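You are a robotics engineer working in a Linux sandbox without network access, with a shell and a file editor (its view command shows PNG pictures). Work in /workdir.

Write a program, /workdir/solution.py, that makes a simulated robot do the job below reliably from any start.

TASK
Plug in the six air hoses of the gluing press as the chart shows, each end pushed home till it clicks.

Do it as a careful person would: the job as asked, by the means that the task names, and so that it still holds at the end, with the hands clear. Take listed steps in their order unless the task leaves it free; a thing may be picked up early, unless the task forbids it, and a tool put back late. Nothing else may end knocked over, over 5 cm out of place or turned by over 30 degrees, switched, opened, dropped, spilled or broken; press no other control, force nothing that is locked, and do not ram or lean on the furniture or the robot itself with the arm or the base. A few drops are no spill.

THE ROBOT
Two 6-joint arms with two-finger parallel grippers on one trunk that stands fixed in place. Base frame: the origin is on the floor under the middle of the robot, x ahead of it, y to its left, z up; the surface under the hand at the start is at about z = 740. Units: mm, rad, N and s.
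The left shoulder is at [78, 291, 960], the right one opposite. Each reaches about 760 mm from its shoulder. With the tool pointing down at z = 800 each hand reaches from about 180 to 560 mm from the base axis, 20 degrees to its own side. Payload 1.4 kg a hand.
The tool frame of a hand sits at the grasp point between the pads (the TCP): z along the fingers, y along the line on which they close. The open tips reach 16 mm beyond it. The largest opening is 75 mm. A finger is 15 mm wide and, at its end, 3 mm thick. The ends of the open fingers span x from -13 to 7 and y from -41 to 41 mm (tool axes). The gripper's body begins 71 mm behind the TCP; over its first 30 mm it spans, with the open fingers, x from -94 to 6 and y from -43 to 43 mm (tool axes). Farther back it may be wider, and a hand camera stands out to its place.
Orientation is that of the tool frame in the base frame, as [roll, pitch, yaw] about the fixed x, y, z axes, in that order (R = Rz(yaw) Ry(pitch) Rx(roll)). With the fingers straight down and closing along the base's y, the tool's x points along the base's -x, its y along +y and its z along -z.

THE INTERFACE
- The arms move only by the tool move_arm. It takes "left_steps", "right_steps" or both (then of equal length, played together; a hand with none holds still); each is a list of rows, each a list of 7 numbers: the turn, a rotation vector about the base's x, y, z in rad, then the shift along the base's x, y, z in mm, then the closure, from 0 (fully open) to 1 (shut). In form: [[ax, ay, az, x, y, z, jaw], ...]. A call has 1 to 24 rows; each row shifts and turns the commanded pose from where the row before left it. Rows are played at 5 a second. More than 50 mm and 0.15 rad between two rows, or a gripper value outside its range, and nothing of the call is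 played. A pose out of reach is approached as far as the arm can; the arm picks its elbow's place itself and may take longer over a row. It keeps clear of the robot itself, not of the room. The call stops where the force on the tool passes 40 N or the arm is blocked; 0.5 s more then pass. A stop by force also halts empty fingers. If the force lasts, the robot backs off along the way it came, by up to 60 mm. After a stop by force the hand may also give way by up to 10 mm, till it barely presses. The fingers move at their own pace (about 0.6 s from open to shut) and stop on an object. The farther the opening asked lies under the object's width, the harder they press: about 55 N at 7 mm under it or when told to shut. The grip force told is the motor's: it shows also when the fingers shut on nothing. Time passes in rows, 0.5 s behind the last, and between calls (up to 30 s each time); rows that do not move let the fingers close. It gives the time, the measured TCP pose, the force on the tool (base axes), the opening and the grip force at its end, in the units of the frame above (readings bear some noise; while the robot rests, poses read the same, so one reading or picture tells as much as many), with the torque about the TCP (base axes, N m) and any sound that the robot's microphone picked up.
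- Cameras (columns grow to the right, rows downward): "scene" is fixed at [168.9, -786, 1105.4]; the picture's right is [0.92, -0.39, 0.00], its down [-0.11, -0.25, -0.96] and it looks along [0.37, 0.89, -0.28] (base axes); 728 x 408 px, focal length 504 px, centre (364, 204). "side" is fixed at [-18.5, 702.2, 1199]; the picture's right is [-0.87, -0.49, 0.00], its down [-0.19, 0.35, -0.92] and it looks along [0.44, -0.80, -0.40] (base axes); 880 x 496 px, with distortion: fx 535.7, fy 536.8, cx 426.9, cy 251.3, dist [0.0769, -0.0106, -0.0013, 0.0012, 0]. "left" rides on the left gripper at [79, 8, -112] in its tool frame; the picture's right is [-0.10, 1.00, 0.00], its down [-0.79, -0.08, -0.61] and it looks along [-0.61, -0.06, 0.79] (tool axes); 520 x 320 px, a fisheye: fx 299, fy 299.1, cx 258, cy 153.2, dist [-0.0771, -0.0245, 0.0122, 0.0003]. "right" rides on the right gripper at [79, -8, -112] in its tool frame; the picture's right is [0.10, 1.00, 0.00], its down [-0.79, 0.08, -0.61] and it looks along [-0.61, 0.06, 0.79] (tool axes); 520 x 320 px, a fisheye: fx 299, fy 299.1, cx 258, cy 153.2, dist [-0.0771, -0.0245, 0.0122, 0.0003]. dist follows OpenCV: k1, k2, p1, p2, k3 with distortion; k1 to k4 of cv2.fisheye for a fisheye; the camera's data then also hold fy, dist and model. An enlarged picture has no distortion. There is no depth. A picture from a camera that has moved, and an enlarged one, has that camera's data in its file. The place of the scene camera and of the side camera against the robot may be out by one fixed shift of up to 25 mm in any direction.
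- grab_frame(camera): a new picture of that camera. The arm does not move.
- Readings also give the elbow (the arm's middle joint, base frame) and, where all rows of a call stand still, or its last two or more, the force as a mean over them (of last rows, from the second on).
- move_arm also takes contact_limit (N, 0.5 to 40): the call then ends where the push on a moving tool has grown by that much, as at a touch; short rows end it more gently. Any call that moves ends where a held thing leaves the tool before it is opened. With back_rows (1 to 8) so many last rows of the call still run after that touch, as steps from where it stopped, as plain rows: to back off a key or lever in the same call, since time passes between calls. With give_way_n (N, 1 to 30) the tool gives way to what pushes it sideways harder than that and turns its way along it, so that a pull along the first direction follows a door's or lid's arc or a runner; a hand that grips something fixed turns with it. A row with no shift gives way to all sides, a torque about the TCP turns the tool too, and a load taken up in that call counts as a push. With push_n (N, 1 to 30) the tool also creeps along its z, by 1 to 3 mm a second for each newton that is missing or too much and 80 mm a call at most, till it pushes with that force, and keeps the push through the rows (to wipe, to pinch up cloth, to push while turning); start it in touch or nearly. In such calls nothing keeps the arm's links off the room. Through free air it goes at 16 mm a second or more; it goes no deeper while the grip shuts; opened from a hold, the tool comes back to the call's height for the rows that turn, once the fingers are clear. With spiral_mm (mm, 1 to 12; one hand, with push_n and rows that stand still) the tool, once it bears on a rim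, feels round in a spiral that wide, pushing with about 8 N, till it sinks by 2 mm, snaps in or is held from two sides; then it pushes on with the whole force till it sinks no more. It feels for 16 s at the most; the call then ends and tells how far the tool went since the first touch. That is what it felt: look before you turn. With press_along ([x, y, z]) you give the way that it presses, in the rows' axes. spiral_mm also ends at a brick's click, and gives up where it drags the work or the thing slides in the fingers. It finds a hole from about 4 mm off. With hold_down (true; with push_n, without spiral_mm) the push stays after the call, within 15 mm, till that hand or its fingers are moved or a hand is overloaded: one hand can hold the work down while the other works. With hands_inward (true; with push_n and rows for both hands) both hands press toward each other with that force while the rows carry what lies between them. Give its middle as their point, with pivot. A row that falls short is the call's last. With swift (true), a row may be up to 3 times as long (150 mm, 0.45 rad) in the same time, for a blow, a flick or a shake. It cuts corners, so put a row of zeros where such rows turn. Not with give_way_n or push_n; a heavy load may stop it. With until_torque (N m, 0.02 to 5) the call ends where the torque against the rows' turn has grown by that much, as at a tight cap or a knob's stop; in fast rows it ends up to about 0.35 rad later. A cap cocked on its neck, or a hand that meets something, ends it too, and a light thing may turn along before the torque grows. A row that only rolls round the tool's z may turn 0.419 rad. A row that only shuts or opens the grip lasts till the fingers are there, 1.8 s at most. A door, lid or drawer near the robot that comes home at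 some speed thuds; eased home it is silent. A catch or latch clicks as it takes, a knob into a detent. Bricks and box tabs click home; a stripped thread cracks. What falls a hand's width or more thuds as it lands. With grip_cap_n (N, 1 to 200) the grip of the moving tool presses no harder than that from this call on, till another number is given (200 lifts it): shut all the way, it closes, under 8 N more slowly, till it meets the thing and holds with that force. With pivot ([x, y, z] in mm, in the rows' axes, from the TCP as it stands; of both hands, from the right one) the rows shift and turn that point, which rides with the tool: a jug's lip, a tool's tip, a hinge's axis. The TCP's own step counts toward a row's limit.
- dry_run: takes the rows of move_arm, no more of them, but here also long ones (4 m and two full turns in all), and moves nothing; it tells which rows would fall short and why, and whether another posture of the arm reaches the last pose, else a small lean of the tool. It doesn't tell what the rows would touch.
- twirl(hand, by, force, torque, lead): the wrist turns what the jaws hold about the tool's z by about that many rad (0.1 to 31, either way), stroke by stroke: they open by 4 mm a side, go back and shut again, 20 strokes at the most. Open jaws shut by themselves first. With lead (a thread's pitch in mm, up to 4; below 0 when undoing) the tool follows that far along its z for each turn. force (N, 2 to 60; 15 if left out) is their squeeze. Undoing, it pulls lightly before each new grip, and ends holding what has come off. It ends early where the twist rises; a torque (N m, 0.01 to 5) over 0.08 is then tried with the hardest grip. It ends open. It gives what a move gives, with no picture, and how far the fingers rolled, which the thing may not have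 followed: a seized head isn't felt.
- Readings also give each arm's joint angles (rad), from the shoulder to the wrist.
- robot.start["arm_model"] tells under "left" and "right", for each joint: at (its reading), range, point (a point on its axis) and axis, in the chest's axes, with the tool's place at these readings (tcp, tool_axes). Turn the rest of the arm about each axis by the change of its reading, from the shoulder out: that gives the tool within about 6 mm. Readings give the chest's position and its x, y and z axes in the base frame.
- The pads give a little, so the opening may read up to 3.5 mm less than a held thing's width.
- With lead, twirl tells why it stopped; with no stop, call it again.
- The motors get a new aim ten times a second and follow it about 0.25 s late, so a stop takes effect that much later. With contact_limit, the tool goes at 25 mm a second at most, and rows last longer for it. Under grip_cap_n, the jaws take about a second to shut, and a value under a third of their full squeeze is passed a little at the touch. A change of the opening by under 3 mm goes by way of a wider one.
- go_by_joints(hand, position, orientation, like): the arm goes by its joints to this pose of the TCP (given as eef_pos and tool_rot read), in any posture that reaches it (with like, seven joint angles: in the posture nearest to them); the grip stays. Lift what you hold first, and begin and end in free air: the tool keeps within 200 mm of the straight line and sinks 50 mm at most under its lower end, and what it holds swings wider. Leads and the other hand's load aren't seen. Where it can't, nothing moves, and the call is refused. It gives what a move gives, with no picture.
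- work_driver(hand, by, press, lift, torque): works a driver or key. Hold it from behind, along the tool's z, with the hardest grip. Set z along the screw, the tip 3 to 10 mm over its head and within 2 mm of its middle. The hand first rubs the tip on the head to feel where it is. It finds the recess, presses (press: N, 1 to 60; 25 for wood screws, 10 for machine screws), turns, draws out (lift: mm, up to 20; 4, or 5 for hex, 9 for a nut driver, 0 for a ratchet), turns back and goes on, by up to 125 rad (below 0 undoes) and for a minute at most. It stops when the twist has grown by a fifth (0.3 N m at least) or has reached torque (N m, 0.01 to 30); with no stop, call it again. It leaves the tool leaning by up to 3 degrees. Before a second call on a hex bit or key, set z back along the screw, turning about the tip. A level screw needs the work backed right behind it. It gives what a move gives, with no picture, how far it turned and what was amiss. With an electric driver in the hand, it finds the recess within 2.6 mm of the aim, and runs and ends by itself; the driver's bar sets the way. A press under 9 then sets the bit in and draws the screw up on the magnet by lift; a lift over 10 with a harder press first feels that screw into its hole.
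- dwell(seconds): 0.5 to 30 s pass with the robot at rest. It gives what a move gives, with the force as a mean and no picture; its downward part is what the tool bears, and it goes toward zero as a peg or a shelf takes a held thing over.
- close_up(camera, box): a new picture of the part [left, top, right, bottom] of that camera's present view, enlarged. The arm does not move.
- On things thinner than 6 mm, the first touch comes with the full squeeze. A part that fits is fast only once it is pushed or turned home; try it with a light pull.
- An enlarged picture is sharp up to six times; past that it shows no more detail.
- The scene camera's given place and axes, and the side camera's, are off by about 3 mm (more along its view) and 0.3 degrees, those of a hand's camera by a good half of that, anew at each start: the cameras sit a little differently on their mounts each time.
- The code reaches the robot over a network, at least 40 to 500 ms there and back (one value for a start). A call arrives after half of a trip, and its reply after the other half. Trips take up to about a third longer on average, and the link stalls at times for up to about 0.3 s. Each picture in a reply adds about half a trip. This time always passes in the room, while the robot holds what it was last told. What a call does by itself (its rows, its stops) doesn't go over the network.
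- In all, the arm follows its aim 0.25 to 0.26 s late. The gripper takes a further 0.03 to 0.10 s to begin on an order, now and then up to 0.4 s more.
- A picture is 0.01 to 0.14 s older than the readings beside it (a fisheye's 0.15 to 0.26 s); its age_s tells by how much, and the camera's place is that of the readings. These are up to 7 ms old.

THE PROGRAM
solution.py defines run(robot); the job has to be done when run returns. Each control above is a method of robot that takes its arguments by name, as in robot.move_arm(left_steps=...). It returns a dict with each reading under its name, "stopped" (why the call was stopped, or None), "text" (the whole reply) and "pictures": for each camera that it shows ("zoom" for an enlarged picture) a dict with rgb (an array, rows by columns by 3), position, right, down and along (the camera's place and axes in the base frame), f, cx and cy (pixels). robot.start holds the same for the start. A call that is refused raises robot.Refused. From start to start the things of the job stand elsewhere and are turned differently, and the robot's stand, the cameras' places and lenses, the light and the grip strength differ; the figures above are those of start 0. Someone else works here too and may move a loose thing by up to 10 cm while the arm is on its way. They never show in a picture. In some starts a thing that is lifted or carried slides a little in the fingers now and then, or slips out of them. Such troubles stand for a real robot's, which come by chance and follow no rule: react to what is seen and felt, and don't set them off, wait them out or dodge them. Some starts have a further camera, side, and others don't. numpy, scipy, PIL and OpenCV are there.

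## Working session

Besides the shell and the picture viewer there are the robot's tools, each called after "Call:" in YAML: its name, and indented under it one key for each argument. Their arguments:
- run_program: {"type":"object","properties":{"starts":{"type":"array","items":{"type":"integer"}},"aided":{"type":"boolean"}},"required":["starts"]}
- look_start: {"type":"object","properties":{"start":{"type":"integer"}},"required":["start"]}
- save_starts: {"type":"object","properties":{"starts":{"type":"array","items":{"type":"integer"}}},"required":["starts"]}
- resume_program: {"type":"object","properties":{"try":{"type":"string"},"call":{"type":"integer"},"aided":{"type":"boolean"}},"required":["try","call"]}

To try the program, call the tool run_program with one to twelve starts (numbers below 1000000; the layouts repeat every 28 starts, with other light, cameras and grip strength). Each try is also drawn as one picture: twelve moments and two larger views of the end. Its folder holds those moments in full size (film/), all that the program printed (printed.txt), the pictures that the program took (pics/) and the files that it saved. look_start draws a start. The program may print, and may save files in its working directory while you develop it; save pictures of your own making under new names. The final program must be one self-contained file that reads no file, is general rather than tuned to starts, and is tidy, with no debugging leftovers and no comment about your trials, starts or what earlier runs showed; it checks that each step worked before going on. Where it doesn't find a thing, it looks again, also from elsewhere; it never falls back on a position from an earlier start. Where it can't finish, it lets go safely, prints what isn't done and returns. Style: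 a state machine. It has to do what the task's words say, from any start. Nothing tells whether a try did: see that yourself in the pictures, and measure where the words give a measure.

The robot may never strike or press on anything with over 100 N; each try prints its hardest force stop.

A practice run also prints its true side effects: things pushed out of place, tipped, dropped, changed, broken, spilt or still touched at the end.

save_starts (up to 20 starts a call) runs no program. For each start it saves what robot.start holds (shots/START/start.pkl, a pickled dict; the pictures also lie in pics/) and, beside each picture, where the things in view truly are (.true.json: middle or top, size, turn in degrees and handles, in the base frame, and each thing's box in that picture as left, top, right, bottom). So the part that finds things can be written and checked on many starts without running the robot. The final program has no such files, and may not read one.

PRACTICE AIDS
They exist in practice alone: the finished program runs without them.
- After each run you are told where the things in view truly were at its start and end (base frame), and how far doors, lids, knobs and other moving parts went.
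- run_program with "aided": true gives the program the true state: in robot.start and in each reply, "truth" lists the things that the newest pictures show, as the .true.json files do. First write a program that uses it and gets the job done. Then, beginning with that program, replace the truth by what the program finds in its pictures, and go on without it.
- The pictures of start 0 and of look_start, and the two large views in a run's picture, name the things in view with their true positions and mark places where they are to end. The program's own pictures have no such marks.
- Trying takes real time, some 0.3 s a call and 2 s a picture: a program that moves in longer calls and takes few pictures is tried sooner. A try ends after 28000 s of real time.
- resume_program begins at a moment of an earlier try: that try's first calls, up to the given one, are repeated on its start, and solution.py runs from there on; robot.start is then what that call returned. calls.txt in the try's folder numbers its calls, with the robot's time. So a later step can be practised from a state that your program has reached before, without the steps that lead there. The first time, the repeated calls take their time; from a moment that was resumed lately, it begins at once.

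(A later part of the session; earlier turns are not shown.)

```bash
cd /workdir; cat src/b_plug.py
```

```text
# A plug in its own frame: x along it, 0 at the nut's front. Sections from the hose to the stem's tip.
STEM, NUT, SLEEVE, CONE = 12.0, -8.0, -25.0, -29.0
RADIUS, STEM_RADIUS, NECK_RADIUS, HOSE_RADIUS = 7.0, 3.0, 3.3, 2.3
MIDDLE = -14 * X
# The fingers can take a plug by its sleeve, its nut or its hose: where, how wide they open, and the gap they shut to.
Hold = namedtuple("Hold", "part along opening thinnest thickest")
SLEEVE_HOLD, NUT_HOLD = Hold("sleeve", -18.0, 24.0, 12.5, 17.0), Hold("nut", -2.0, 26.0, 11.0, 18.0)
HOSE_HOLD = Hold("hose", CONE, 16.0, 0.8, 4.8)
TIP_TO_TIP, TRACE_STEP = 525.0, 6.0
MAP_STEP = 1.5
MAP_X, MAP_Y = np.arange(-340.0, 1, MAP_STEP), np.arange(-500.0, 501, MAP_STEP)
Fit = namedtuple("Fit", "frame score sleeve brass outline beside")


def ramp(value, low, high):
    return np.clip((value - low) / (high - low), 0, 1)


def bench_colour(picture):
    """The bench's colour in a picture: the white balance and the exposure."""
    grid = np.stack(np.broadcast_arrays(np.arange(-300.0, -15, 6), np.arange(-450.0, 451, 6)[:, None], 0.0), -1)
    seen = picture.sample(picture.rgb, grid)[picture.inside(picture.pixels(grid), 6)]
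    if len(seen) < 50:
        seen = picture.rgb.reshape(-1, 3)
    return np.median(seen[seen.mean(1) >= 0.7 * np.percentile(seen.mean(1), 75)], axis=0) + 0.1


def colour_layers(rgb, bench):
    """For each hose colour and for brass, how well each pixel fits it (0 to 1)."""
    red, green, blue = np.moveaxis(np.log(rgb / bench + 0.08), -1, 0)
    low, high = np.minimum(np.minimum(red, green), blue), np.maximum(np.maximum(red, green), blue)
    grey = ramp(high - low, 0.45, 0.25)
    golden = ramp(np.minimum(green - blue, 1.6 * (green - blue) - (red - green)), 0.15, 0.5) * ramp(red - green, -0.15, 0.0)
    layers = {"blue": ramp(np.minimum(blue - red - 0.2, 2 * (blue - green)), 0.15, 0.55),
              "red": ramp(red - green - 1.2 * np.abs(green - blue), 0.15, 0.5),
              "green": ramp(np.minimum(green - red, 1.5 * (green - blue)), 0.15, 0.5),
              "yellow": golden, "brass": golden,
              "white": ramp(low, 0.17, 0.42) * grey,
              "black": ramp(high, -0.3, -0.65) * grey}
    return {name: layer.astype(np.float32) for name, layer in layers.items()}


def in_plug(points):
    """Whether points of the plug's frame lie inside it or the start of its hose."""
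    x, y, z = np.moveaxis(points, -1, 0)
    round_part = np.interp(x, [CONE - 8, CONE - .01, CONE, SLEEVE, 0, .01, STEM],
                           [HOSE_RADIUS, HOSE_RADIUS, NECK_RADIUS, RADIUS, RADIUS, STEM_RADIUS, STEM_RADIUS], 0, 0)
    flats = np.maximum(np.abs(z), 0.5 * np.abs(z) + 0.866 * np.abs(y))
    return np.where((x > NUT) & (x < 0), flats < RADIUS - 0.1, np.hypot(y, z) < round_part - 0.1)


def ring(x, radius, angles):
    return np.stack(np.broadcast_arrays(x, radius * np.cos(angles), radius * np.sin(angles)), -1).reshape(-1, 3)


def plug_outline(frame, camera):
    """What shows of a plug to a camera: edge points, their directions, and points on its sleeve, its brass and
    round it, all in the plug's frame."""
    eye = apply(inv(frame), camera)

    def shows(points, start=0.25):
        steps = np.arange(start, 45, 0.5)[:, None, None]
        return ~in_plug(points + steps * unit(eye - points)).any(0) & (apply(frame, points)[:, 0] < HOME_X + 1)

    edges, ways = [], []
    around = np.linspace(0, 2 * np.pi, 36, endpoint=False)
    for x, radius, angles in ((SLEEVE, RADIUS, around), (NUT, RADIUS, around), (STEM, STEM_RADIUS, around[::3])):
        edges.append(ring(x, radius, angles))
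        ways.append(ring(0, 1, angles + np.pi / 2))
    facing = np.arctan2(eye[2], eye[1])
    for radius, xs in ((RADIUS, np.arange(SLEEVE + 1, NUT, 1.5)), (STEM_RADIUS, np.arange(1, STEM, 1.5))):
        limb = np.arccos(min(radius / np.hypot(eye[1], eye[2]), 1))
        edges.append(ring(xs[:, None], radius, facing + np.array([limb, -limb])))
        ways.append(np.tile(X, (len(edges[-1]), 1)))
    corners = ring(0, RADIUS / 0.866, np.arange(7) * np.pi / 3)
    for a, b in zip(corners[:-1], corners[1:]):
        edges.append(a + np.linspace(0.1, 0.9, 6)[:, None] * (b - a))
        ways.append(np.tile(unit(b - a), (6, 1)))
        edges.append(a + np.linspace(NUT + 1, -1, 3)[:, None] * X)
        ways.append(np.tile(X, (3, 1)))
    edges, ways = np.concatenate(edges), np.concatenate(ways)
    sleeve = np.r_[ring(np.arange(SLEEVE + 1, NUT, 2.0)[:, None], RADIUS, around[::2]),
                   ring(CONE + 1.5, 4.8, around[::2]), ring(CONE + 3, 6.2, around[::2])]
    flats = np.concatenate([corners[:-1] + t * np.diff(corners, axis=0) for t in (0.25, 0.5, 0.75)])
    brass = np.r_[(flats + np.arange(NUT + 1, 0, 1.5)[:, None, None] * X).reshape(-1, 3),
                  ring(np.arange(2, STEM, 2.0)[:, None], STEM_RADIUS, around[::4])]
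    halo = np.r_[ring(np.arange(SLEEVE - 1, 2, 3.0)[:, None], RADIUS + 2.5, around[::2]),
                 ring(np.arange(4, STEM + 3, 2.0)[:, None], STEM_RADIUS + 2.5, around[::3]),
                 ring(np.arange(STEM + 3, STEM + 9, 1.5)[:, None], 0.5, around[::9]), ring(CONE - 3, 6.0, around[::2])]
    visible = shows(edges)
    return (edges[visible], ways[visible], sleeve[shows(sleeve)], brass[shows(brass)], halo[shows(halo, -45)])


def fit_plug(picture, colour, frame, spread, rounds=(1.2, 0.8, 0.8, 0.5, 0.5, 0.35, 0.35)):
    """Fits the plug's model to a picture, near `frame`. `spread` is the expected error of turn and shift
    in the plug's axes. """
    random = np.random.default_rng(0)
    centre = picture.pixels(frame[:3, 3])
    scale = picture.focal[0] / np.linalg.norm(frame[:3, 3] - picture.frame[:3, 3])
    corner = np.maximum(centre - 55 * scale, 0).astype(int)
    window = np.s_[corner[1]:int(centre[1] + 55 * scale), corner[0]:int(centre[0] + 55 * scale)]
    nothing = Fit(frame, 0, 0, 0, 0, 0)
    if not picture.inside(centre, -10 * scale):
        return nothing
    shade = np.log(picture.rgb[window] + 20)
    paint = np.dstack([picture.layers[colour][window], picture.layers["brass"][window]])
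    spread = np.asarray(spread, float)
    mean, root = np.zeros(6), np.eye(6)
    middle = pose(position=MIDDLE)

    def frames_of(draws):
        steps = draws * spread
        frames = np.tile(np.eye(4), (len(steps), 1, 1))
        frames[:, :3, :3], frames[:, :3, 3] = turn(steps[:, :3]), steps[:, 3:]
        return frame @ middle @ frames @ inv(middle)

    for blur in rounds:
        best = frames_of(mean[None])[0]
        parts = edges, ways, sleeve, brass, halo = plug_outline(best, picture.frame[:3, 3])
        if not all(map(len, parts)):
            return nothing
        sigma = max(blur * scale, 0.6)
        soft, soft_paint = cv2.GaussianBlur(shade, None, sigma), cv2.GaussianBlur(paint, None, sigma)
        dx, dy = (cv2.Sobel(soft, -1, *order, scale=sigma / 8) for order in ((1, 0), (0, 1)))
        tensor = np.dstack([(dx * dx).sum(2), (dx * dy).sum(2), (dy * dy).sum(2)])
        way = picture.pixels(apply(best, edges + ways)) - picture.pixels(apply(best, edges))
        length = np.linalg.norm(way, axis=1)
        a, b = unit(way).T
        draws = mean + np.r_[np.zeros((1, 6)), random.standard_normal((300, 6))] @ root.T
        frames = frames_of(draws)

        def read(layer, points):
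            placed = points @ frames[:, :3, :3].transpose(0, 2, 1) + frames[:, None, :3, 3]
            return cv2.remap(layer, (picture.pixels(placed) - corner).astype(np.float32), None, cv2.INTER_LINEAR)

        across = np.sqrt(np.maximum((read(tensor, edges) * np.c_[b * b, -2 * a * b, a * a]).sum(2), 0))
        outline = (across / (across + 0.15)) @ length / length.sum()
        on_sleeve, on_brass = read(soft_paint, sleeve)[..., 0].mean(1), read(soft_paint, brass)[..., 1].mean(1)
        beside = read(soft_paint, halo).max(2).mean(1)
        score = 2 * outline + 0.5 * (on_sleeve + on_brass - beside) - 0.004 * (draws ** 2).sum(1)
        elite = draws[np.argsort(-score)[:24]]
        mean, root = elite[:12].mean(0), np.linalg.cholesky(1.5 * np.cov(elite.T) + 1e-4 * np.eye(6))
    top = score.argmax()
    return Fit(frames_of(mean[None])[0], score[top], on_sleeve[top], on_brass[top], outline[top], beside[top])


def fit_either_way(picture, colour, frame, spread):
    """A yellow sleeve looks like brass, so such a plug is tried end for end too."""
    frames = [frame, frame @ pose(turn(np.pi * Z), -27 * X)] if colour == "yellow" else [frame]
    return max((fit_plug(picture, colour, frame, spread) for frame in frames), key=lambda fit: fit.score)


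def convincing(fit):
    return fit.outline > 0.33 and fit.sleeve > 0.15 and fit.brass > 0.2 and fit.score > 1.05


def lying(x, y, heading, pitch=0.0):
    """A plug on the bench; a bent hose may tip it on its nose, and another hose may prop its nose up."""
    return pose(turn(heading * Z) @ turn(-pitch * Y), [x, y, RADIUS - SLEEVE * np.sin(max(pitch, 0))])


def fit_lying(picture, colour, plug):
    """Fits a plug that lies on the bench, level or not."""
    flat = fit_plug(picture, colour, lying(*plug[:2, 3], heading_of(plug)), [0, 0, .05, 2.5, 2.5, 0])
    tipped = max((fit_plug(picture, colour, lying(*plug[:2, 3], heading_of(plug), pitch), [.25, .04, .08, 4, 3, 1])
                  for pitch in (-0.33, -0.17, 0.17)), key=lambda fit: fit.score)
    if tipped.score < flat.score + 0.12:
        return flat
    axis = tipped.frame[:3, 0]
    level = lying(0, 0, np.arctan2(axis[1], axis[0]), np.arcsin(axis[2]))
    return tipped._replace(frame=pose(level[:3, :3], tipped.frame[:3, 3]))


def heading_of(frame):
    """Which way a plug or a tool faces, seen from above."""
    return np.arctan2(-frame[0, 1], frame[1, 1])


def top_view(picture, layer, height):
    """A layer of a picture as a map of the bench; what the fingers hide counts as empty."""
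    return picture.sample(layer * picture.free, np.stack(np.broadcast_arrays(MAP_X, MAP_Y[:, None], height), -1))


def find_plugs(picture, colour):
    """The frames of the plugs of one colour that lie on the bench, best first."""
    paint, brass = (top_view(picture, picture.layers[name], 12.0) for name in (colour, "brass"))
    dy, dx = np.mgrid[-16:17, -16:17] * MAP_STEP
    headings = np.linspace(-np.pi, np.pi, 24, endpoint=False)
    scores = []
    for heading in headings:
        along = dx * np.cos(heading) + dy * np.sin(heading) - 10
        aside = np.abs(dy * np.cos(heading) - dx * np.sin(heading))
        scores.append(np.minimum(mean_over(paint, (along > SLEEVE + 1) & (along < NUT - 1) & (aside < 4.5)),
                                 mean_over(brass, (along > NUT + 1) & (along < -1) & (aside < 4.5)))
                      + 0.2 * mean_over(brass, (along > 0) & (along < 8) & (aside < 2))
                      - 0.3 * mean_over(np.maximum(paint, brass), (along > SLEEVE) & (along < 8) & (np.abs(aside - 12) < 2)))
    best = np.max(scores, axis=0)
    rows, columns = np.nonzero((best == cv2.dilate(best, np.ones((11, 11)))) & (best > 0.28))
    fits = []
    for k in np.argsort(-best[rows, columns])[:5]:
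        row, column = rows[k], columns[k]
        heading = headings[np.argmax([score[row, column] for score in scores])]
        frame = lying(MAP_X[column], MAP_Y[row], heading) @ pose(position=10 * X)
        if frame[0, 3] < -8:
            fits.append(fit_either_way(picture, colour, frame, [0, 0, 0.25, 3.5, 2.5, 0]))
    found = []
    for fit in sorted(fits, key=lambda fit: -fit.score):
        whole = picture.sample(picture.free, apply(fit.frame, [[[CONE, 0, 0], [NUT, 0, 0], [STEM / 2, 0, 0]]])).min() > 0.5
        if whole and fit.frame[0, 3] < -10 and fit.sleeve > 0.25 and fit.brass > 0.25 and all(apart(fit.frame, other) > 12 for other in found):
            found.append(fit.frame)
    return found


def apart(plug, other):
    return np.linalg.norm(apply(plug, MIDDLE) - apply(other, MIDDLE))


def clutter(picture, colour, plug):
    """For the holds on a plug, the area (mm2) of other hoses or plugs that lie where the fingers would go."""
    own = np.zeros(picture.rgb.shape[:2], np.float32)
    around = np.linspace(0, 2 * np.pi, 12, endpoint=False)
    for sections in (((CONE - 1, 5), (SLEEVE - 1, 8.5), (1.5, 9.5)), ((0, 5), (STEM + 2, 5)), ((CONE, 4.5), (CONE - 35, 9))):
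        points = np.concatenate([ring(x, radius, around) for x, radius in sections])
        cv2.fillConvexPoly(own, cv2.convexHull(picture.pixels(apply(plug, points)).round().astype(np.int32)), 1)
    coloured = [picture.layers[name] for name in ("red", "green", "blue") if name != colour]
    foreign = np.maximum(np.max(coloured, axis=0), (1 - own) * np.max(list(picture.layers.values()), axis=0))
    foreign = ramp(foreign, 0.35, 0.65)
    areas = {}
    for hold in (SLEEVE_HOLD, NUT_HOLD):
        x, y = np.meshgrid(hold.along + np.arange(-15, 11), np.arange(-hold.opening / 2 - 4, hold.opening / 2 + 4.1))
        areas[hold] = max(picture.sample(foreign, apply(plug, np.dstack([x, y, 0 * x + z]))).sum() for z in (-3, 8))
    return areas


def trace_hose(picture, colour, plug, length):
    """Follows a hose from its plug by a beam search: a place and a heading (towards the plug) for every step."""
    paint = cv2.GaussianBlur(picture.layers[colour] * picture.free, None, 1.0)
    bends = np.linspace(-0.6, 0.6, 13)
    start = apply(plug, CONE * X + np.arange(-2, 3)[:, None] * Y)
    paths, scores = np.c_[start[:, :2], np.full(5, heading_of(plug))][:, None], np.zeros(5)
    for count in range(1, int(length / TRACE_STEP)):
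        x, y, heading = paths[:, -1].T[..., None]
        heading = heading + bends
        ends = np.dstack([x - TRACE_STEP * np.cos(heading), y - TRACE_STEP * np.sin(heading), heading])
        height = np.full(heading.shape, HOSE_RADIUS + (start[0, 2] - HOSE_RADIUS) * 0.75 ** count)
        total = (scores[:, None] + picture.sample(paint, np.dstack([ends[..., :2], height])) - 1.2 * bends ** 2).ravel()
        order = np.argsort(-total)
        _, firsts = np.unique(np.round(ends.reshape(-1, 3)[order] / [2, 2, 0.25]), axis=0, return_index=True)
        keep = order[np.sort(firsts)[:250]]
        paths, scores = np.concatenate([paths[keep // len(bends)], ends.reshape(-1, 1, 3)[keep]], axis=1), total[keep]
    return paths[0]


def judge_hose(picture, colour, places):
    """For places (x, y, heading): how well the hose shows there, and the area (mm2) of what lies beside it."""
    def strip(layer, half_length, asides):
        along, aside = (grid.ravel() for grid in np.meshgrid(np.arange(-half_length, half_length + 1.0), asides))
        x, y, heading = places.T[..., None]
        cos, sin = np.cos(heading), np.sin(heading)
        x, y = x + along * cos - aside * sin, y + along * sin + aside * cos
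        return picture.sample(layer * picture.free, np.dstack([x, y, 0 * x + HOSE_RADIUS]))

    anything = ramp(np.max(list(picture.layers.values()), axis=0), 0.35, 0.65)
    return (strip(picture.layers[colour], 8, np.arange(-1.5, 2)).mean(1),
            strip(anything, 12, np.r_[-13:-6, 7:14]).sum(1))


def find_hose(picture, colour, frame):
    """The frame of a hose that passes near the expected one, or None."""
    shifts, turns = (grid.ravel() for grid in np.meshgrid(np.arange(-12, 12.1, 0.5), np.arange(-0.4, 0.41, 0.1)))
    places = np.c_[apply(frame, shifts[:, None] * Y)[:, :2], heading_of(frame) + turns]
    shown, _ = judge_hose(picture, colour, places)
    best = np.argmax(shown - 0.008 * np.abs(shifts) - 0.1 * np.abs(turns))
    return lying(*places[best]) if shown[best] > 0.35 else None


def free_spots(picture, near, reach=1.0):
    """Places to lay a plug down, the clearest and nearest first; `reach` scales the room that it is given."""
    taken = top_view(picture, np.max(list(picture.layers.values()), axis=0), 5.0)
    taken += 0.05 * (1 - top_view(picture, np.ones_like(picture.free), 5.0))
    dy, dx = np.mgrid[-45:46, -45:46] * MAP_STEP
    weight = np.exp(-((dx + 16) / (28 * reach ** 0.5)) ** 4 - (dy / (22 * reach)) ** 4)
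    cost = (2000 * mean_over(taken, weight) + np.hypot(0.7 * (MAP_X - near[0]), MAP_Y[:, None] - near[1]))[::6, ::6]
    cost[:, (MAP_X[::6] > -65) | (MAP_X[::6] < -205)] = np.inf
    rows, columns = np.unravel_index(np.argsort(cost, axis=None)[:40:2], cost.shape)
    return np.c_[MAP_X[6 * columns], MAP_Y[6 * rows]]
```

```bash
cd /workdir; cat src/c_arm.py
```

```text
class Survey:
    """A Kalman filter for the press's place and for the errors of the arms' joint readings."""
    SLOTS = {"left": slice(3, 9), "right": slice(9, 15)}
    WOBBLE = np.diag([.005, .007, .005, 1.2, 1.2, 1.2]) ** 2

    def __init__(self):
        droop = [0, .003, .006, .024, 0, 0]
        self.mean = np.r_[532.0, -5.0, 0.0, droop, droop]
        self.cover = np.diag(np.r_[20, 22, .03, 2 * [.015, .01, .012, .025, .03, .045]]) ** 2

    def press(self, mean=None):
        mean = self.mean if mean is None else mean
        return pose(turn(mean[2] * Z), [mean[0], mean[1], BENCH_Z])

    def tool(self, hand, mean=None):
        mean = self.mean if mean is None else mean
        return inv(self.press(mean)) @ hand.chain.forward(hand.angles + mean[self.SLOTS[hand.name]])[0] @ hand.slack

    def locate(self, hand, picture):
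        """Gives the picture its true camera pose and learns from it; False if the press doesn't show."""
        def camera(mean):
            return self.tool(hand, mean) @ hand.mount

        picture.frame = camera(self.mean)
        slope = np.stack([step_to(picture.frame, camera(self.mean + d)) / 1e-4 for d in 1e-4 * np.eye(15)], -1)
        spread = slope @ self.cover @ slope.T + self.WOBBLE
        sighting = sight_press(picture, 2 * spread)
        if sighting is None:
            return False
        step, noise = sighting
        about_labels = np.r_[Y, np.cross(Y, picture.frame[:3, 3] - [0, 0, 52])]
        weight = inv(spread + noise + 0.015 ** 2 * np.outer(about_labels, about_labels))
        gain = self.cover @ slope.T @ weight
        self.mean, self.cover = self.mean + gain @ step, self.cover - gain @ slope @ self.cover
        picture.frame = nudge(picture.frame, spread @ weight @ step)
        return True


# One finger in the tool frame, from its gripping face outwards, and the bulk of the hand behind the fingers.
FINGER = np.array([(6, 0, 16), (6, 3, 16), (-8, 0, 13), (-8, 4, 13), (-42, 0, -19), (-42, 8, -19), (-67, 0, -35),
                   (-67, 8, -35), (-94, 0, -42), (-94, 8, -42), (6, 0, -65), (6, 29, -60)], float)
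BULK = np.array([(x, y, z) for x, z in ((-94, -71), (6, -71), (95, -100)) for y in (-43, 43)], float)
WIDE, NARROW, SHUT = 75.0, 26.0, 0.0


def finger_points(gap):
    return [(FINGER + gap / 2 * Y) * [1, side, 1] for side in (1, -1)]


def clears_press(tool):
    """Whether the hand, a little open, is clear of the press at this pose."""
    x, _, z = apply(tool, np.concatenate([*finger_points(NARROW), BULK])).T
    return bool(np.all(x < np.where(z < 84, -4, 18)))


class Hand:
    """One arm with its gripper and camera. Poses are true ones, in the press frame."""

    def __init__(self, robot, name, survey):
        self.robot, self.name, self.survey = robot, name, survey
        self.side = 1 if name == "left" else -1
        self.chain = Chain(robot.start["arm_model"][name], np.array(robot.start["chest position"], float))
        self.jaw, self.offset = 0.0, np.eye(4)
        self.take(robot.start)
        self.view = Picture(robot.start["pictures"][name])
        self.mount = inv(self.told) @ self.view.told

    def take(self, reply):
        def reading(key):
            return np.array(reply[f"{self.name}_{key}"], float)

        self.told = pose(Rotation.from_euler("xyz", reading("tool_rot")).as_matrix(), reading("eef_pos"))
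        self.angles = reading("joint angles")[Chain.USED]
        self.slack = inv(self.chain.forward(self.angles)[0]) @ self.told
        self.gap, self.force = float(reading("finger_gap")), reading("wrist_force")
        self.stopped, self.heard = reply.get("stopped"), str(reply.get("heard", ""))

    @property
    def tool(self):
        return self.survey.tool(self) @ self.offset

    def can_reach(self, goal):
        return clears_press(goal) and self.chain.solve(self.survey.press() @ goal, Chain.READY)[1]

    def reading_for(self, goal):
        """What the tool's pose will read when it is truly at the goal."""
        errors = self.survey.mean[Survey.SLOTS[self.name]]
        goal = self.survey.press() @ goal @ inv(self.slack @ self.offset)
        angles, _ = self.chain.solve(goal, self.angles + errors)
        return self.chain.forward(angles - errors)[0] @ inv(self.chain.forward(angles)[0]) @ goal @ self.slack

    def play(self, steps, **options):
        """Plays steps of turn and shift (base axes); False if they were cut short."""
        rows = [[*map(float, step), self.jaw] for step in steps]
        for first in range(0, len(rows), 24):
            self.take(self.robot.move_arm(**{self.name + "_steps": rows[first:first + 24]}, **options))
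            if self.stopped:
                return False
        return True

    def go(self, *goals, pace=35.0, **options):
        steps, at = [], self.told
        for goal in map(self.reading_for, goals):
            step, at = step_to(at, goal), goal
            count = int(max(np.linalg.norm(step[:3]) / 0.13, np.linalg.norm(step[3:]) / pace)) + 1
            steps += [step / count] * count
        return self.play(steps, **options)

    def settle(self, goal):
        """Makes up for the arm's lag, till the tool is within 2 mm of a near pose."""
        for _ in range(2):
            if np.abs(goal - self.tool)[:3, 3].max() > 2:
                self.go(goal)

    def travel(self, goal, height, pace=35.0):
        """Goes up to a height, across, and down to the goal; the hand turns by way of facing forward."""
        ends = [pose(frame[:3, :3], np.r_[frame[:2, 3], max(frame[2, 3], height)]) for frame in (self.tool, goal)]
        turned = heading_of(ends[1]) - heading_of(ends[0])
        halfway = pose(turn(turned / 2 * Z) @ ends[0][:3, :3], (ends[0][:3, 3] + ends[1][:3, 3]) / 2)
        return self.go(ends[0], *([halfway] if abs(turned) > 2 else []), ends[1], goal, pace=pace)

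    def touch_down(self, lowest):
        """Lowers the tool till it meets something, at most to that height."""
        self.play([np.r_[0, 0, 0, 0, 0, -2.0]] * int((self.tool[2, 3] - lowest) / 2), contact_limit=7)

    def set_gap(self, gap):
        """The opening that the fingers take with the next move."""
        self.jaw = 1 - gap / WIDE

    def grip(self, gap):
        self.set_gap(gap)
        self.play([np.zeros(6)])

    def rest(self, seconds):
        self.take(self.robot.dwell(seconds=seconds))

    def look(self):
        self.rest(0.5)
        picture = Picture(self.robot.grab_frame(camera=self.name)["pictures"][self.name])
        picture.sighted = self.survey.locate(self, picture)
        if picture.sighted:
            self.offset = inv(self.survey.tool(self)) @ picture.frame @ inv(self.mount)
        picture.bench = bench_colour(picture)
        self.view = self.prepare(picture, picture.bench)
        return picture

    def zoom(self, point, half):
        """An enlarged picture of the last view, reaching `half` mm round a point."""
        size = np.array(self.view.rgb.shape[1::-1])
        half = min(half * self.view.focal[0] / np.linalg.norm(point - self.view.frame[:3, 3]), size[1] / 2)
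        centre = np.clip(self.view.pixels(point), half, size - half)
        reply = self.robot.close_up(camera=self.name, box=[int(v) for v in np.r_[centre - half, centre + half]])
        return self.prepare(Picture(reply["pictures"]["zoom"]), self.view.bench)

    def prepare(self, picture, bench):
        """Gives a picture its camera's pose, its colour layers, and a mask of what the fingers leave free."""
        picture.frame = self.tool @ self.mount
        picture.layers = colour_layers(picture.rgb, bench)
        picture.free = np.ones(picture.rgb.shape[:2], np.float32)
        for finger in finger_points(self.gap):
            outline = cv2.convexHull(picture.pixels(finger, self.mount).astype(np.int32))
            cv2.fillConvexPoly(picture.free, outline, 0)
        return picture
```

```bash
cd /workdir; cat src/d_job.py
```

```text
# The chart, in the order of work. The hoses that change sides come last, when the others can't be dragged along.
CHART = {"vacuum in": "black", "valve 6": "black", "valve 3": "green",
         "valve 1": "blue", "regulator out": "blue", "left clamp open": "green",
         "valve 4": "white", "right clamp open": "white",
         "valve 2": "red", "left clamp shut": "red", "valve 5": "yellow", "right clamp shut": "yellow"}
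LEAN = np.radians(40)
TRAVEL_Z, HANGING_Z = 100.0, 525.0
ATTEMPTS, INSPECTIONS = 12, 5
Grasp = namedtuple("Grasp", "hold lean flip")
PUSHING = Grasp(SLEEVE_HOLD, LEAN, 0.0)
Loose = namedtuple("Loose", "frame score clutter")


def grip_on(plug, grasp=PUSHING):
    """The tool's pose with its fingertips round a plug, as deep as the plug's underside."""
    axes = tool_axes(heading_of(plug) + grasp.flip, grasp.lean)
    depth = 16 + 6 * np.tan(grasp.lean) - RADIUS / np.cos(grasp.lean)
    return pose(axes, apply(plug, grasp.hold.along * X) - depth * axes[:, 2])


def at_port(port, x, aside=0.0, rise=0.0):
    return pose(position=[x, PORTS[port] + aside, PORT_Z + rise])


def raised(frame, by):
    return pose(frame[:3, :3], frame[:3, 3] + by * Z)


def facing(x, y, z, lean):
    return pose(tool_axes(0, lean), [x, y, z])


def above(grip):
    """The tool's pose for a close look before a grip."""
    return raised(grip @ pose(position=-30 * Z), 30)


def can_take(hand, plug, grasp=PUSHING):
    return hand.can_reach(grip_on(plug, grasp)) and hand.can_reach(above(grip_on(plug, grasp)))


def vantage(x, y):
    """The tool's pose that shows a place on the bench between the open fingers."""
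    return facing(np.clip(x - 90, -280, -150), y, 185, 0.1)


class Job:
    """The state machine: each state is a method that returns the next one."""

    def __init__(self, robot):
        survey = Survey()
        self.robot = robot
        self.hands = [Hand(robot, name, survey) for name in ("left", "right")]
        self.hand = self.hands[0]
        self.open_ports = list(CHART)
        self.hints = {colour: [] for colour in CHART.values()}
        self.attempts, self.relays, self.holds_tried = Counter(), Counter(), Counter()
        self.inspections = self.misses = 0
        self.port = self.plug = self.clutter = self.grasp = self.spot = self.landing = self.held = self.aimed = None

    def run(self):
        state, refusals = self.get_bearings, 0
        while state:
            try:
                state = state()
            except self.robot.Refused as refusal:
                print(f"A call was refused: {refusal}")
                refusals += 1
                state = self.let_go if refusals < 5 else None
        for port in self.open_ports:
            print(f"Not done: the {CHART[port]} hose is not plugged into {port}.")

    # ---- helpers

    @property
    def colour(self):
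        return CHART[self.port]

    @property
    def partner(self):
        return next(port for port in CHART if CHART[port] == self.colour and port != self.port)

    def changes_sides(self, plug):
        return self.partner in self.open_ports and abs(plug[1, 3] - (PORTS[self.port] + PORTS[self.partner]) / 2) > 230

    def holding(self):
        return self.grasp.hold.thinnest < self.hand.gap < self.grasp.hold.thickest

    def park(self, hand):
        hand.travel(facing(-250, 400 * hand.side, 220, 0.2), 150)

    def use(self, hand):
        if hand is not self.hand:
            self.park(self.hand)
            self.hand = hand
        return hand

    def look_at(self, x, y):
        """A picture of the bench round a place, by the hand in use if that is near enough."""
        hand = self.hand if y * self.hand.side > -70 and self.hand.can_reach(vantage(x, y)) else self.hands[int(y < 0)]
        self.use(hand).set_gap(WIDE)
        hand.travel(vantage(x, y), TRAVEL_Z)
        return hand.look()

    def examine(self, plug):
        """A plug of the last view, checked in an enlarged picture; None if it isn't one."""
        picture = self.hand.zoom(apply(plug, MIDDLE), 48)
        fit = fit_either_way(picture, self.colour, plug, [0, 0, .1, 2.5, 2, 0])
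        return Loose(fit.frame, fit.score, clutter(picture, self.colour, fit.frame)) if convincing(fit) else None

    def withdraw(self):
        """Opens the fingers a little and draws them back and up."""
        hand = self.hand
        hand.grip(max(hand.gap + 9, 15))
        back = raised(hand.tool @ pose(position=-20 * Z), 10)
        hand.go(back, raised(back, 40))

    # ---- states

    def get_bearings(self):
        """Each hand looks over its half of the bench, which places the press and the plugs."""
        self.park(self.hands[1])
        for y in (230, 90, -90, -230):
            picture = self.look_at(-130, y)
            for colour, plugs in self.hints.items():
                plugs += [plug for plug in find_plugs(picture, colour) if all(apart(plug, other) > 20 for other in plugs)]
        return self.choose_end

    def choose_end(self):
        """Takes the next open port; one that gives trouble is put off."""
        ports = [port for port in self.open_ports if self.attempts[port] < ATTEMPTS]
        if not ports:
            return self.inspect
        self.port = min(ports, key=lambda port: self.attempts[port] // 6)
        self.attempts[self.port] += 1
        return self.find_plug

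    def find_plug(self):
        """Finds the hose's loose plugs and takes the one on the port's side, or the clearer one to lift the hose by."""
        wanted = 1 + (self.partner in self.open_ports)
        hints = [plug[:2, 3] for plug in self.hints[self.colour]] or [np.array([-110, PORTS[self.port]])]
        centre = np.median(hints, axis=0)
        elsewhere = sorted(((x, y) for x in (-80, -210) for y in (340, 200, 60, -60, -200, -340)),
                           key=lambda place: np.linalg.norm(place - centre))
        found = []
        for count, place in enumerate([centre] + elsewhere):
            for plug in find_plugs(self.look_at(*place), self.colour):
                if all(apart(plug, other.frame) > 12 for other in found):
                    found += filter(None, [self.examine(plug)])
            if len(found) >= wanted or (found and count >= 2):
                break
        if not found:
            self.attempts[self.port] += ATTEMPTS // 2
            return self.choose_end
        found = sorted(found, key=lambda loose: -loose.score)[:wanted]
        self.hints[self.colour] = [loose.frame for loose in found]
        side = np.sign(PORTS[self.port] - PORTS[self.partner])
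        chosen = max(found, key=lambda loose: side * loose.frame[1, 3])
        if self.changes_sides(chosen.frame):
            chosen = min(found, key=lambda loose: loose.clutter[SLEEVE_HOLD] + 0.2 * abs(loose.frame[1, 3]))
        self.plug, self.clutter = chosen.frame, chosen.clutter
        return self.plan

    def plan(self):
        """Sends a clear plug straight to its port, if a hand reaches both."""
        self.spot, self.landing, self.grasp = None, None, PUSHING
        pushers = sorted((hand for hand in self.hands if PORTS[self.port] * hand.side > -60 and can_take(hand, self.plug)),
                         key=lambda hand: -hand.side * (PORTS[self.port] + 2 * self.plug[1, 3]))
        if not pushers or self.clutter[SLEEVE_HOLD] > 18 * 2 ** self.relays[self.port]:
            return self.plan_relay
        self.use(pushers[0])
        if self.changes_sides(self.plug):
            self.landing = free_spots(self.look_at(-150, 0), (-160, 0), reach=1.6)[0]
        return self.hover

    def plan_relay(self):
        """Chooses a hand, a hold and a free spot from where the plug can go to its port."""
        x, y = self.plug[:2, 3]
        port_y = PORTS[self.port]
        if abs(port_y) > 60 and y * np.sign(port_y) < -30:
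            y = 20 * np.sign(port_y)
        near = np.array([np.clip(x, -170, -100), np.clip(y, -350, 350)])
        places = free_spots(self.look_at(*near), near)
        holds = sorted(HOLDS, key=lambda hold: self.clutter[hold] + 12 * HOLDS.index(hold)
                       + 60 * self.holds_tried[self.port, hold])
        movers = sorted(self.hands, key=lambda hand: -hand.side * self.plug[1, 3])
        ways = [(hand, grasp) for hold in holds for lean in (LEAN, LEAN / 2, 0.0) for flip in (0.0, np.pi)
                for hand in movers for grasp in [Grasp(hold, lean, flip)] if can_take(hand, self.plug, grasp)]
        for heading in (0, 0.5, -0.5, 1.0, -1.0, 1.6, -1.6):
            for (hand, grasp), place in product(ways, places[::4]):
                if can_take(hand, lying(*place, heading), grasp):
                    self.spot, self.grasp = lying(*place, heading), grasp
                    self.use(hand)
                    return self.hover
        return self.choose_end

    def hover(self):
        """Looks at the plug again from close by, in case it has been moved."""
        hand = self.hand
        hand.set_gap(NARROW + 10)
        hand.travel(above(grip_on(self.plug, self.grasp)), TRAVEL_Z)
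        hand.look()
        fit = fit_plug(hand.zoom(apply(self.plug, MIDDLE), 40), self.colour, self.plug, [0, 0, .05, 2.5, 2.5, 0])
        if convincing(fit):
            self.plug = fit.frame
        elif self.attempts[self.port] % 3:
            return self.choose_end
        return self.pick_up

    def pick_up(self):
        """Grips the plug and draws it back, so that a hose that lies on its front slides off."""
        hand, goal = self.hand, grip_on(self.plug, self.grasp)
        self.holds_tried[self.port, self.grasp.hold] += 1
        hand.set_gap(self.grasp.hold.opening)
        hand.go(raised(goal, 30), raised(goal, 16), pace=15)
        hand.settle(raised(goal, 16))
        hand.touch_down(goal[2, 3] - (7 if self.plug[2, 3] < 20 else 1))
        hand.grip(SHUT)
        if not self.holding():
            self.withdraw()
            return self.choose_end
        short = apply(inv(self.plug), goal[:3, 3]) - apply(inv(self.plug), hand.tool[:3, 3])
        self.held = inv(goal) @ self.plug @ pose(position=short * [1, 0, 1])
        self.hints[self.colour] = [plug for plug in self.hints[self.colour] if apart(plug, self.plug) > 20]
        drawn = hand.tool @ self.held @ pose(position=(self.grasp.hold.along - STEM) * X) @ inv(self.held)
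        hand.go(raised(drawn, 5), raised(drawn, 35), pace=15)
        self.misses = 0
        if self.spot is not None:
            return self.relay
        return self.carry if self.landing is None else self.draw_clear

    def relay(self):
        """Lays the plug down on the chosen spot, coming from behind so that the hose trails straight."""
        self.relays[self.port] += 1
        behind = self.spot @ pose(position=-50 * X) @ inv(self.held)
        self.hand.travel(raised(behind, 25), 70, pace=20)
        self.hand.go(raised(self.spot @ inv(self.held), 10), pace=15)
        return self.let_go

    def let_go(self):
        """Sets down what the fingers hold."""
        hand = self.hand
        if self.held is not None:
            if self.holding():
                if hand.tool[0, 3] > -80:
                    hand.go(pose(position=(-85 - hand.tool[0, 3]) * X) @ hand.tool)
                hand.touch_down(hand.tool[2, 3] - (hand.tool @ self.held)[2, 3] + RADIUS - 3)
            self.hints[self.colour].append(hand.tool @ self.held)
            self.held = None
            self.withdraw()
        return self.choose_end

    def draw_clear(self):
        """Lifts the hose out from under the others till it hangs free, and lays its other end down in the middle."""
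        hand, (x, y) = self.hand, self.landing
        start = hand.tool[1, 3]
        side = np.sign(PORTS[self.port] - start)
        path = [facing(-110, start, 200, 0.9), facing(-120, start, 350, 1.3), facing(-130, start, HANGING_Z, 1.65)]
        for _ in range(4):
            if hand.go(*(goal for goal in path if goal[2, 3] > hand.tool[2, 3]), contact_limit=12):
                break
            hand.go(raised(hand.tool, -40))
        else:
            self.spot = lying(-120, start, 0)
            return self.relay
        if not self.holding():
            return self.let_go
        hand.go(facing(x + 40, y, HANGING_Z, 1.65), pace=14)
        hand.rest(2)
        hand.go(facing(x + 40, y, 465, 1.55), facing(x - 10, y + 60 * side, 370, 1.4),
                facing(x - 10, PORTS[self.port] + 70 * side, 250, 1.1),
                facing(-110, PORTS[self.port] + 40 * side, 130, 0.8), pace=14)
        self.hints[self.colour] = [lying(x, y, 0)]
        return self.carry

    def carry(self):
        """Brings the plug before its port; a long way is taken high, so that the hose sweeps nothing along."""
        hand, goal = self.hand, at_port(self.port, -45, rise=8) @ inv(self.held)
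        height = np.clip(0.6 * abs(goal[1, 3] - hand.tool[1, 3]), 70, 150)
        return self.line_up if hand.travel(goal, height, pace=20) and self.holding() else self.let_go

    def line_up(self):
        """Measures how the plug sits in the fingers; one that sits badly is laid down and taken anew."""
        hand = self.hand
        if not (hand.go(at_port(self.port, -29, rise=1) @ inv(self.held)) and self.holding()):
            return self.let_go
        hand.look()
        expected = hand.tool @ self.held
        fit = fit_plug(hand.zoom(apply(expected, MIDDLE), 22), self.colour, expected, [.25, .08, .02, 1.5, 1.5, 2])
        tilt = (inv(expected) @ fit.frame)[2, 0]
        if self.misses >= 3 or (abs(tilt) > 0.13 and self.relays[self.port] < 3):
            return self.take_anew
        tip = apply(fit.frame, MIDDLE) + (STEM * X - MIDDLE) @ expected[:3, :3].T + 26 * (tilt - np.clip(tilt, -.05, .05)) * Z
        self.aimed = inv(hand.tool) @ pose(expected[:3, :3], tip) @ pose(position=-STEM * X)
        return self.push

    def take_anew(self):
        near = np.array([-110, PORTS[self.port]])
        self.hand.go(at_port(self.port, -50, rise=20) @ inv(self.held))
        self.hand.travel(vantage(*near) @ pose(turn(0.3 * Y)), TRAVEL_Z)
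        self.spot = lying(*free_spots(self.hand.look(), near)[0], 0)
        return self.relay

    def push(self):
        """Steers the plug along the port's axis in short steps, making up for the arm's give, till it clicks."""
        hand = self.hand
        start, forward = hand.told, hand.survey.press()[:3, 0]
        aside, rise = (0.0, 0.8, -0.8)[self.misses], 1.0
        commanded, depth = np.zeros(6), (hand.tool @ self.aimed)[0, 3]
        for count in range(18):
            step = step_to(hand.told, hand.reading_for(at_port(self.port, depth, aside, rise) @ inv(self.aimed)))
            step *= 0.55 if count and depth < -14 else 0.9
            step[3:] += 4.5 * forward
            commanded += step
            went_on = hand.play([step / 2] * 2)
            lag = commanded - step_to(start, hand.told)
            clicked = "snap" in hand.heard or "click" in hand.heard
            depth, _, height = (hand.tool @ self.aimed)[:3, 3]
            missed = depth < -10 and (lag[3:] @ forward > 17 or (depth > -16 and height < PORT_Z - 3.5))
            if clicked or missed or not went_on or lag[3:] @ forward > 40:
                break
        if went_on:
            hand.play([-lag / 4] * 4)
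        if clicked:
            self.open_ports.remove(self.port)
            self.held = None
            self.withdraw()
            return self.choose_end
        self.misses += 1
        hand.go(pose(position=-22 * X) @ hand.tool, pace=10)
        return self.line_up

    def inspect(self):
        """Checks every port: a plug that stands out is pushed in anew, one that is missing is fetched again."""
        self.inspections += 1
        before, proud = len(self.open_ports), None
        ports = list(PORTS)[::self.hand.side]
        for group in (ports[first:first + 3] for first in range(0, 12, 3)):
            self.look_at(-60, np.mean([PORTS[port] for port in group]))
            for port in group:
                home = at_port(port, HOME_X - 1)
                picture = self.hand.zoom(apply(home, MIDDLE), 32)
                fit = max((fit_plug(picture, CHART[port], at_port(port, x), [.25, .01, .01, 2, .7, .5]) for x in (-2, -8)),
                          key=lambda fit: fit.score)
                if convincing(fit) and fit.frame[0, 3] > HOME_X - 2.8:
                    self.open_ports = [other for other in self.open_ports if other != port]
                elif port not in self.open_ports:
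                    self.open_ports.append(port)
                    self.hints[CHART[port]] = []
                    if convincing(fit):
                        proud = port, at_port(port, fit.frame[0, 3])
        if len(self.open_ports) <= before or self.inspections >= INSPECTIONS:
            return self.finish
        if proud is None:
            return self.choose_end
        (self.port, self.plug), self.clutter = proud, dict.fromkeys(HOLDS, 0)
        return self.plan

    def finish(self):
        self.park(self.hand)


def run(robot):
    Job(robot).run()
```

```bash
cd /workdir; cat src/z_dev.py; cat mock.py
```

```text
# ---------------- development hooks
import pickle, time, functools
np.set_printoptions(precision=1,suppress=True,linewidth=220)
_LOG=open('log.txt','w'); _REC=[]; _S=dict(n=0,t=0,truth=None,state='',job=None,pic=None)
def note(*a): print(*a,file=_LOG,flush=True)
def deg(s): return np.r_[np.degrees(s[:3]),s[3:]]
def short(f): return '(%.1f %.1f %.1f h%.0f p%.0f)'%(*f[:3,3],np.degrees(heading_of(f)),np.degrees(np.arcsin(np.clip(f[2,0],-1,1))))
def truths(colour):
    out=[]
    for t in _S['truth'] or []:
        if t['name']==colour+' hose plug':
            h=np.radians(t['yaw']+90); out.append('[%.0f %.0f %.0f h%.0f t%.0f]'%(*(np.array(t['centre'])-[536,-10,740]+[8.5*np.cos(h),8.5*np.sin(h),0]),t['yaw']+90,t['tilt']))
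    return ' '.join(out)
class Proxy:
    def __init__(s,r): s.r=r; s.start=r.start; s.Refused=r.Refused
    def __getattr__(s,k):
        def call(**kw):
            out=getattr(s.r,k)(**kw); _S['n']+=1; _S['t']=out.get('time_s',_S['t'])
            if out.get('pictures'): _S['truth']=out.get('truth')
            return out
        return call
def wrap(owner,name,after):
    f=getattr(owner,name) if not isinstance(owner,dict) else owner[name]
    @functools.wraps(f)
    def g(*a,**k):
        r=f(*a,**k); after(r,*a,**k); return r
    if isinstance(owner,dict): owner[name]=g
    else: setattr(owner,name,g)
def _play(r,h,steps,**o):
    note('   %d %.0fs %s %d'%(_S['n'],_S['t'],h.name[0],len(steps)),deg(np.sum(steps,0)) if len(steps) else '','at',h.tool[:3,3],'F',h.force,'gap',h.gap,h.heard,(h.stopped or '')[:90])
wrap(Hand,'play',_play)
def _prep(r,h,p,b):
    p.n=_S['n']; j=_S['job']
    _REC.append(dict(kind='pic',n=p.n,hand=h.name,zoom=p.fisheye is None,frame=p.frame,tool=h.tool,gap=h.gap,bench=b,truth=_S['truth'],state=_S['state'],port=j.port,sighted=getattr(p,'sighted',None),mount=h.mount,press=h.survey.press()))
    if p.fisheye is not None: note('  look',p.n,h.name,'sighted',p.sighted,'offset',deg(step_to(np.eye(4),h.offset)))
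wrap(Hand,'prepare',_prep)
def _fit(r,p,c,f,s,*a,**k):
    _REC.append(dict(kind='fit',n=p.n,colour=c,prior=f,spread=s,fit=tuple(r),state=_S['state']))
    if p.fisheye is None: note('  fit',p.n,c,short(f),'->',short(r.frame),(np.array(r[1:])*100).round().astype(int),truths(c))
wrap(globals(),'fit_plug',_fit)
wrap(globals(),'find_plugs',lambda r,p,c:(r or _S['state']!='get_bearings') and note('  found',p.n,c,*map(short,r),truths(c)))
wrap(globals(),'clutter',lambda r,p,c,f:note('  clutter',[int(v) for v in r.values()]))
def _run(self):
    _S['job']=self; state=self.get_bearings
    try:
        while state:
            _S['state']=state.__name__; note('%s %s %s try %d t=%.0f n=%d'%(state.__name__.upper(),self.port,CHART.get(self.port),self.attempts[self.port],_S['t'],_S['n']),short(self.spot) if state.__name__=='relay' else (self.grasp.hold.along,round(self.grasp.lean,1),round(self.grasp.flip),short(self.plug),self.landing) if state.__name__=='hover' else '')
            state=state()
            if _S['t']>LIMIT: note('TIME'); break
    finally:
        pickle.dump(_REC,open('rec.pkl','wb')); note('END open',self.open_ports,dict(self.attempts))
Job.run=_run
LIMIT=1400
def run(robot):
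    Job(Proxy(robot)).run()
"Kinematic stand-in for the robot, to smoke-test the state machine."
import sys,os,pickle,numpy as np,copy
seed=int(sys.argv[1]) if len(sys.argv)>1 else 0; wild=float(sys.argv[2]) if len(sys.argv)>2 else 0
os.makedirs('/workdir/tmp/mock',exist_ok=True); os.chdir('/workdir/tmp/mock')
G={}; src=open('/workdir/final.py').read(); exec(compile(src,'/workdir/final.py','exec'),G); globals().update({k:v for k,v in G.items() if not k.startswith('__')})
rng=np.random.default_rng(seed)
W=Survey().press()
PL=[dict(c=c,f=lying(rng.uniform(-170,-40),y+d,rng.uniform(-.6,.6)+(rng.uniform(-3,3) if rng.random()<wild else 0)),port=None) for c,y in dict(yellow=300,blue=190,green=60,black=-50,red=-190,white=-290).items() for d in(-26,26)]
class R:
    class Refused(Exception): pass
    def __init__(s):
        s.start=pickle.load(open('/workdir/shots/0/start.pkl','rb')); s.st=dict(s.start); s.t=0; s.held={}
        s.h={n:Hand(s,n,Survey()) for n in('left','right')}
    def move_arm(s,contact_limit=None,**kw):
        (k,rows),=kw.items(); n=k[:-6]; h=s.h[n]; f=h.told; assert 1<=len(rows)<=24; st=s.st=dict(s.st,stopped=None,pictures={}); st.pop('heard',None)
        for r in rows:
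            assert np.linalg.norm(r[:3])<=.15 and np.linalg.norm(r[3:6])<=50 and 0<=r[6]<=1,r
            f=nudge(f,np.array(r[:6])); q,ok=h.chain.solve(f@inv(h.slack),h.angles); h.angles=q
            if not ok: print('unreachable',n,G['_S']['state'],G['_S']['n'],'h%.0f'%np.degrees(heading_of(f)),np.round(q,1))
            T=h.tool
            if contact_limit and apply(T,FINGER)[:,2].min()<0: st['stopped']='touch'; break
            if n in s.held:
                p,rel=s.held[n]; p['f']=T@rel
                if T[2,3]>480:
                    for q in PL:
                        if q['c']==p['c'] and q is not p: q['f']=lying(T[0,3]-40,T[1,3],rng.uniform(-1,1))
                if p['f'][0,3]>-2 and not p['port']: p['port']=min(PORTS,key=lambda k:abs(PORTS[k]-p['f'][1,3])); st['heard']='snap'
        gap=75*(1-r[6]); T=h.tool
        if gap<10 and n not in s.held:
            for p in PL:
                for a,g in((-18,14.4),(-2,15),(-42,4)):
                    if n not in s.held and np.linalg.norm(apply(p['f'],a*X)-apply(T,[0,0,10]))<8 and rng.random()>wild/3: s.held[n]=(p,inv(T)@p['f']); s.g=g; p['port']=None
        if n in s.held and (gap>s.g or rng.random()<wild/20):
            p,_=s.held.pop(n); p['f']=at_port(p['port'],-1.5) if p['port'] else lying(min(p['f'][0,3],-25),p['f'][1,3],heading_of(p['f']))
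        a=np.zeros(7); a[Chain.USED]=h.angles; s.t+=.2*len(rows)+.9
        st.update({n+'_eef_pos':f[:3,3],n+'_tool_rot':Rotation.from_matrix(f[:3,:3]).as_euler('xyz'),n+'_joint angles':a,n+'_finger_gap':s.g if n in s.held else gap,'time_s':s.t}); h.take(st)
        return st
    def dwell(s,seconds): return s.st
    def grab_frame(s,camera): return dict(s.st,pictures={camera:s.start['pictures'][camera]})
    def close_up(s,camera,box):
        assert 0<=box[0]<box[2]<=520 and 0<=box[1]<box[3]<=320,box
        return dict(s.st,pictures={'zoom':dict(s.start['pictures'][camera],model=None)})
G['sight_press']=lambda *a:None
G['bench_colour']=lambda p:np.array([120.,120,120])
G['find_plugs']=lambda p,c,*a,**k:[q['f'] for q in PL if q['c']==c and not q['port'] and p.inside(p.pixels(q['f'][:3,3]),40)]
def _fit(p,c,f,*a,**k):
    q=min((q for q in PL if q['c']==c),key=lambda q:apart(q['f'],f)); ok=apart(q['f'],f)<12
    return Fit(q['f'] if ok else f,*(np.array([1.5,.7,.6,.5,.05])*ok))
G['fit_plug']=_fit
G['clutter']=lambda *a:{h:100*(rng.random()<wild)*rng.random() for h in HOLDS}
exec(open('/workdir/src/z_dev.py').read(),G)
if os.environ.get('X'): exec(open('/workdir/src/x_exp.py').read(),G)
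r=R(); G['run'](r); print('t',round(r.t),[(p['c'],p['port']) for p in PL if CHART.get(p['port'])!=p['c']])
```

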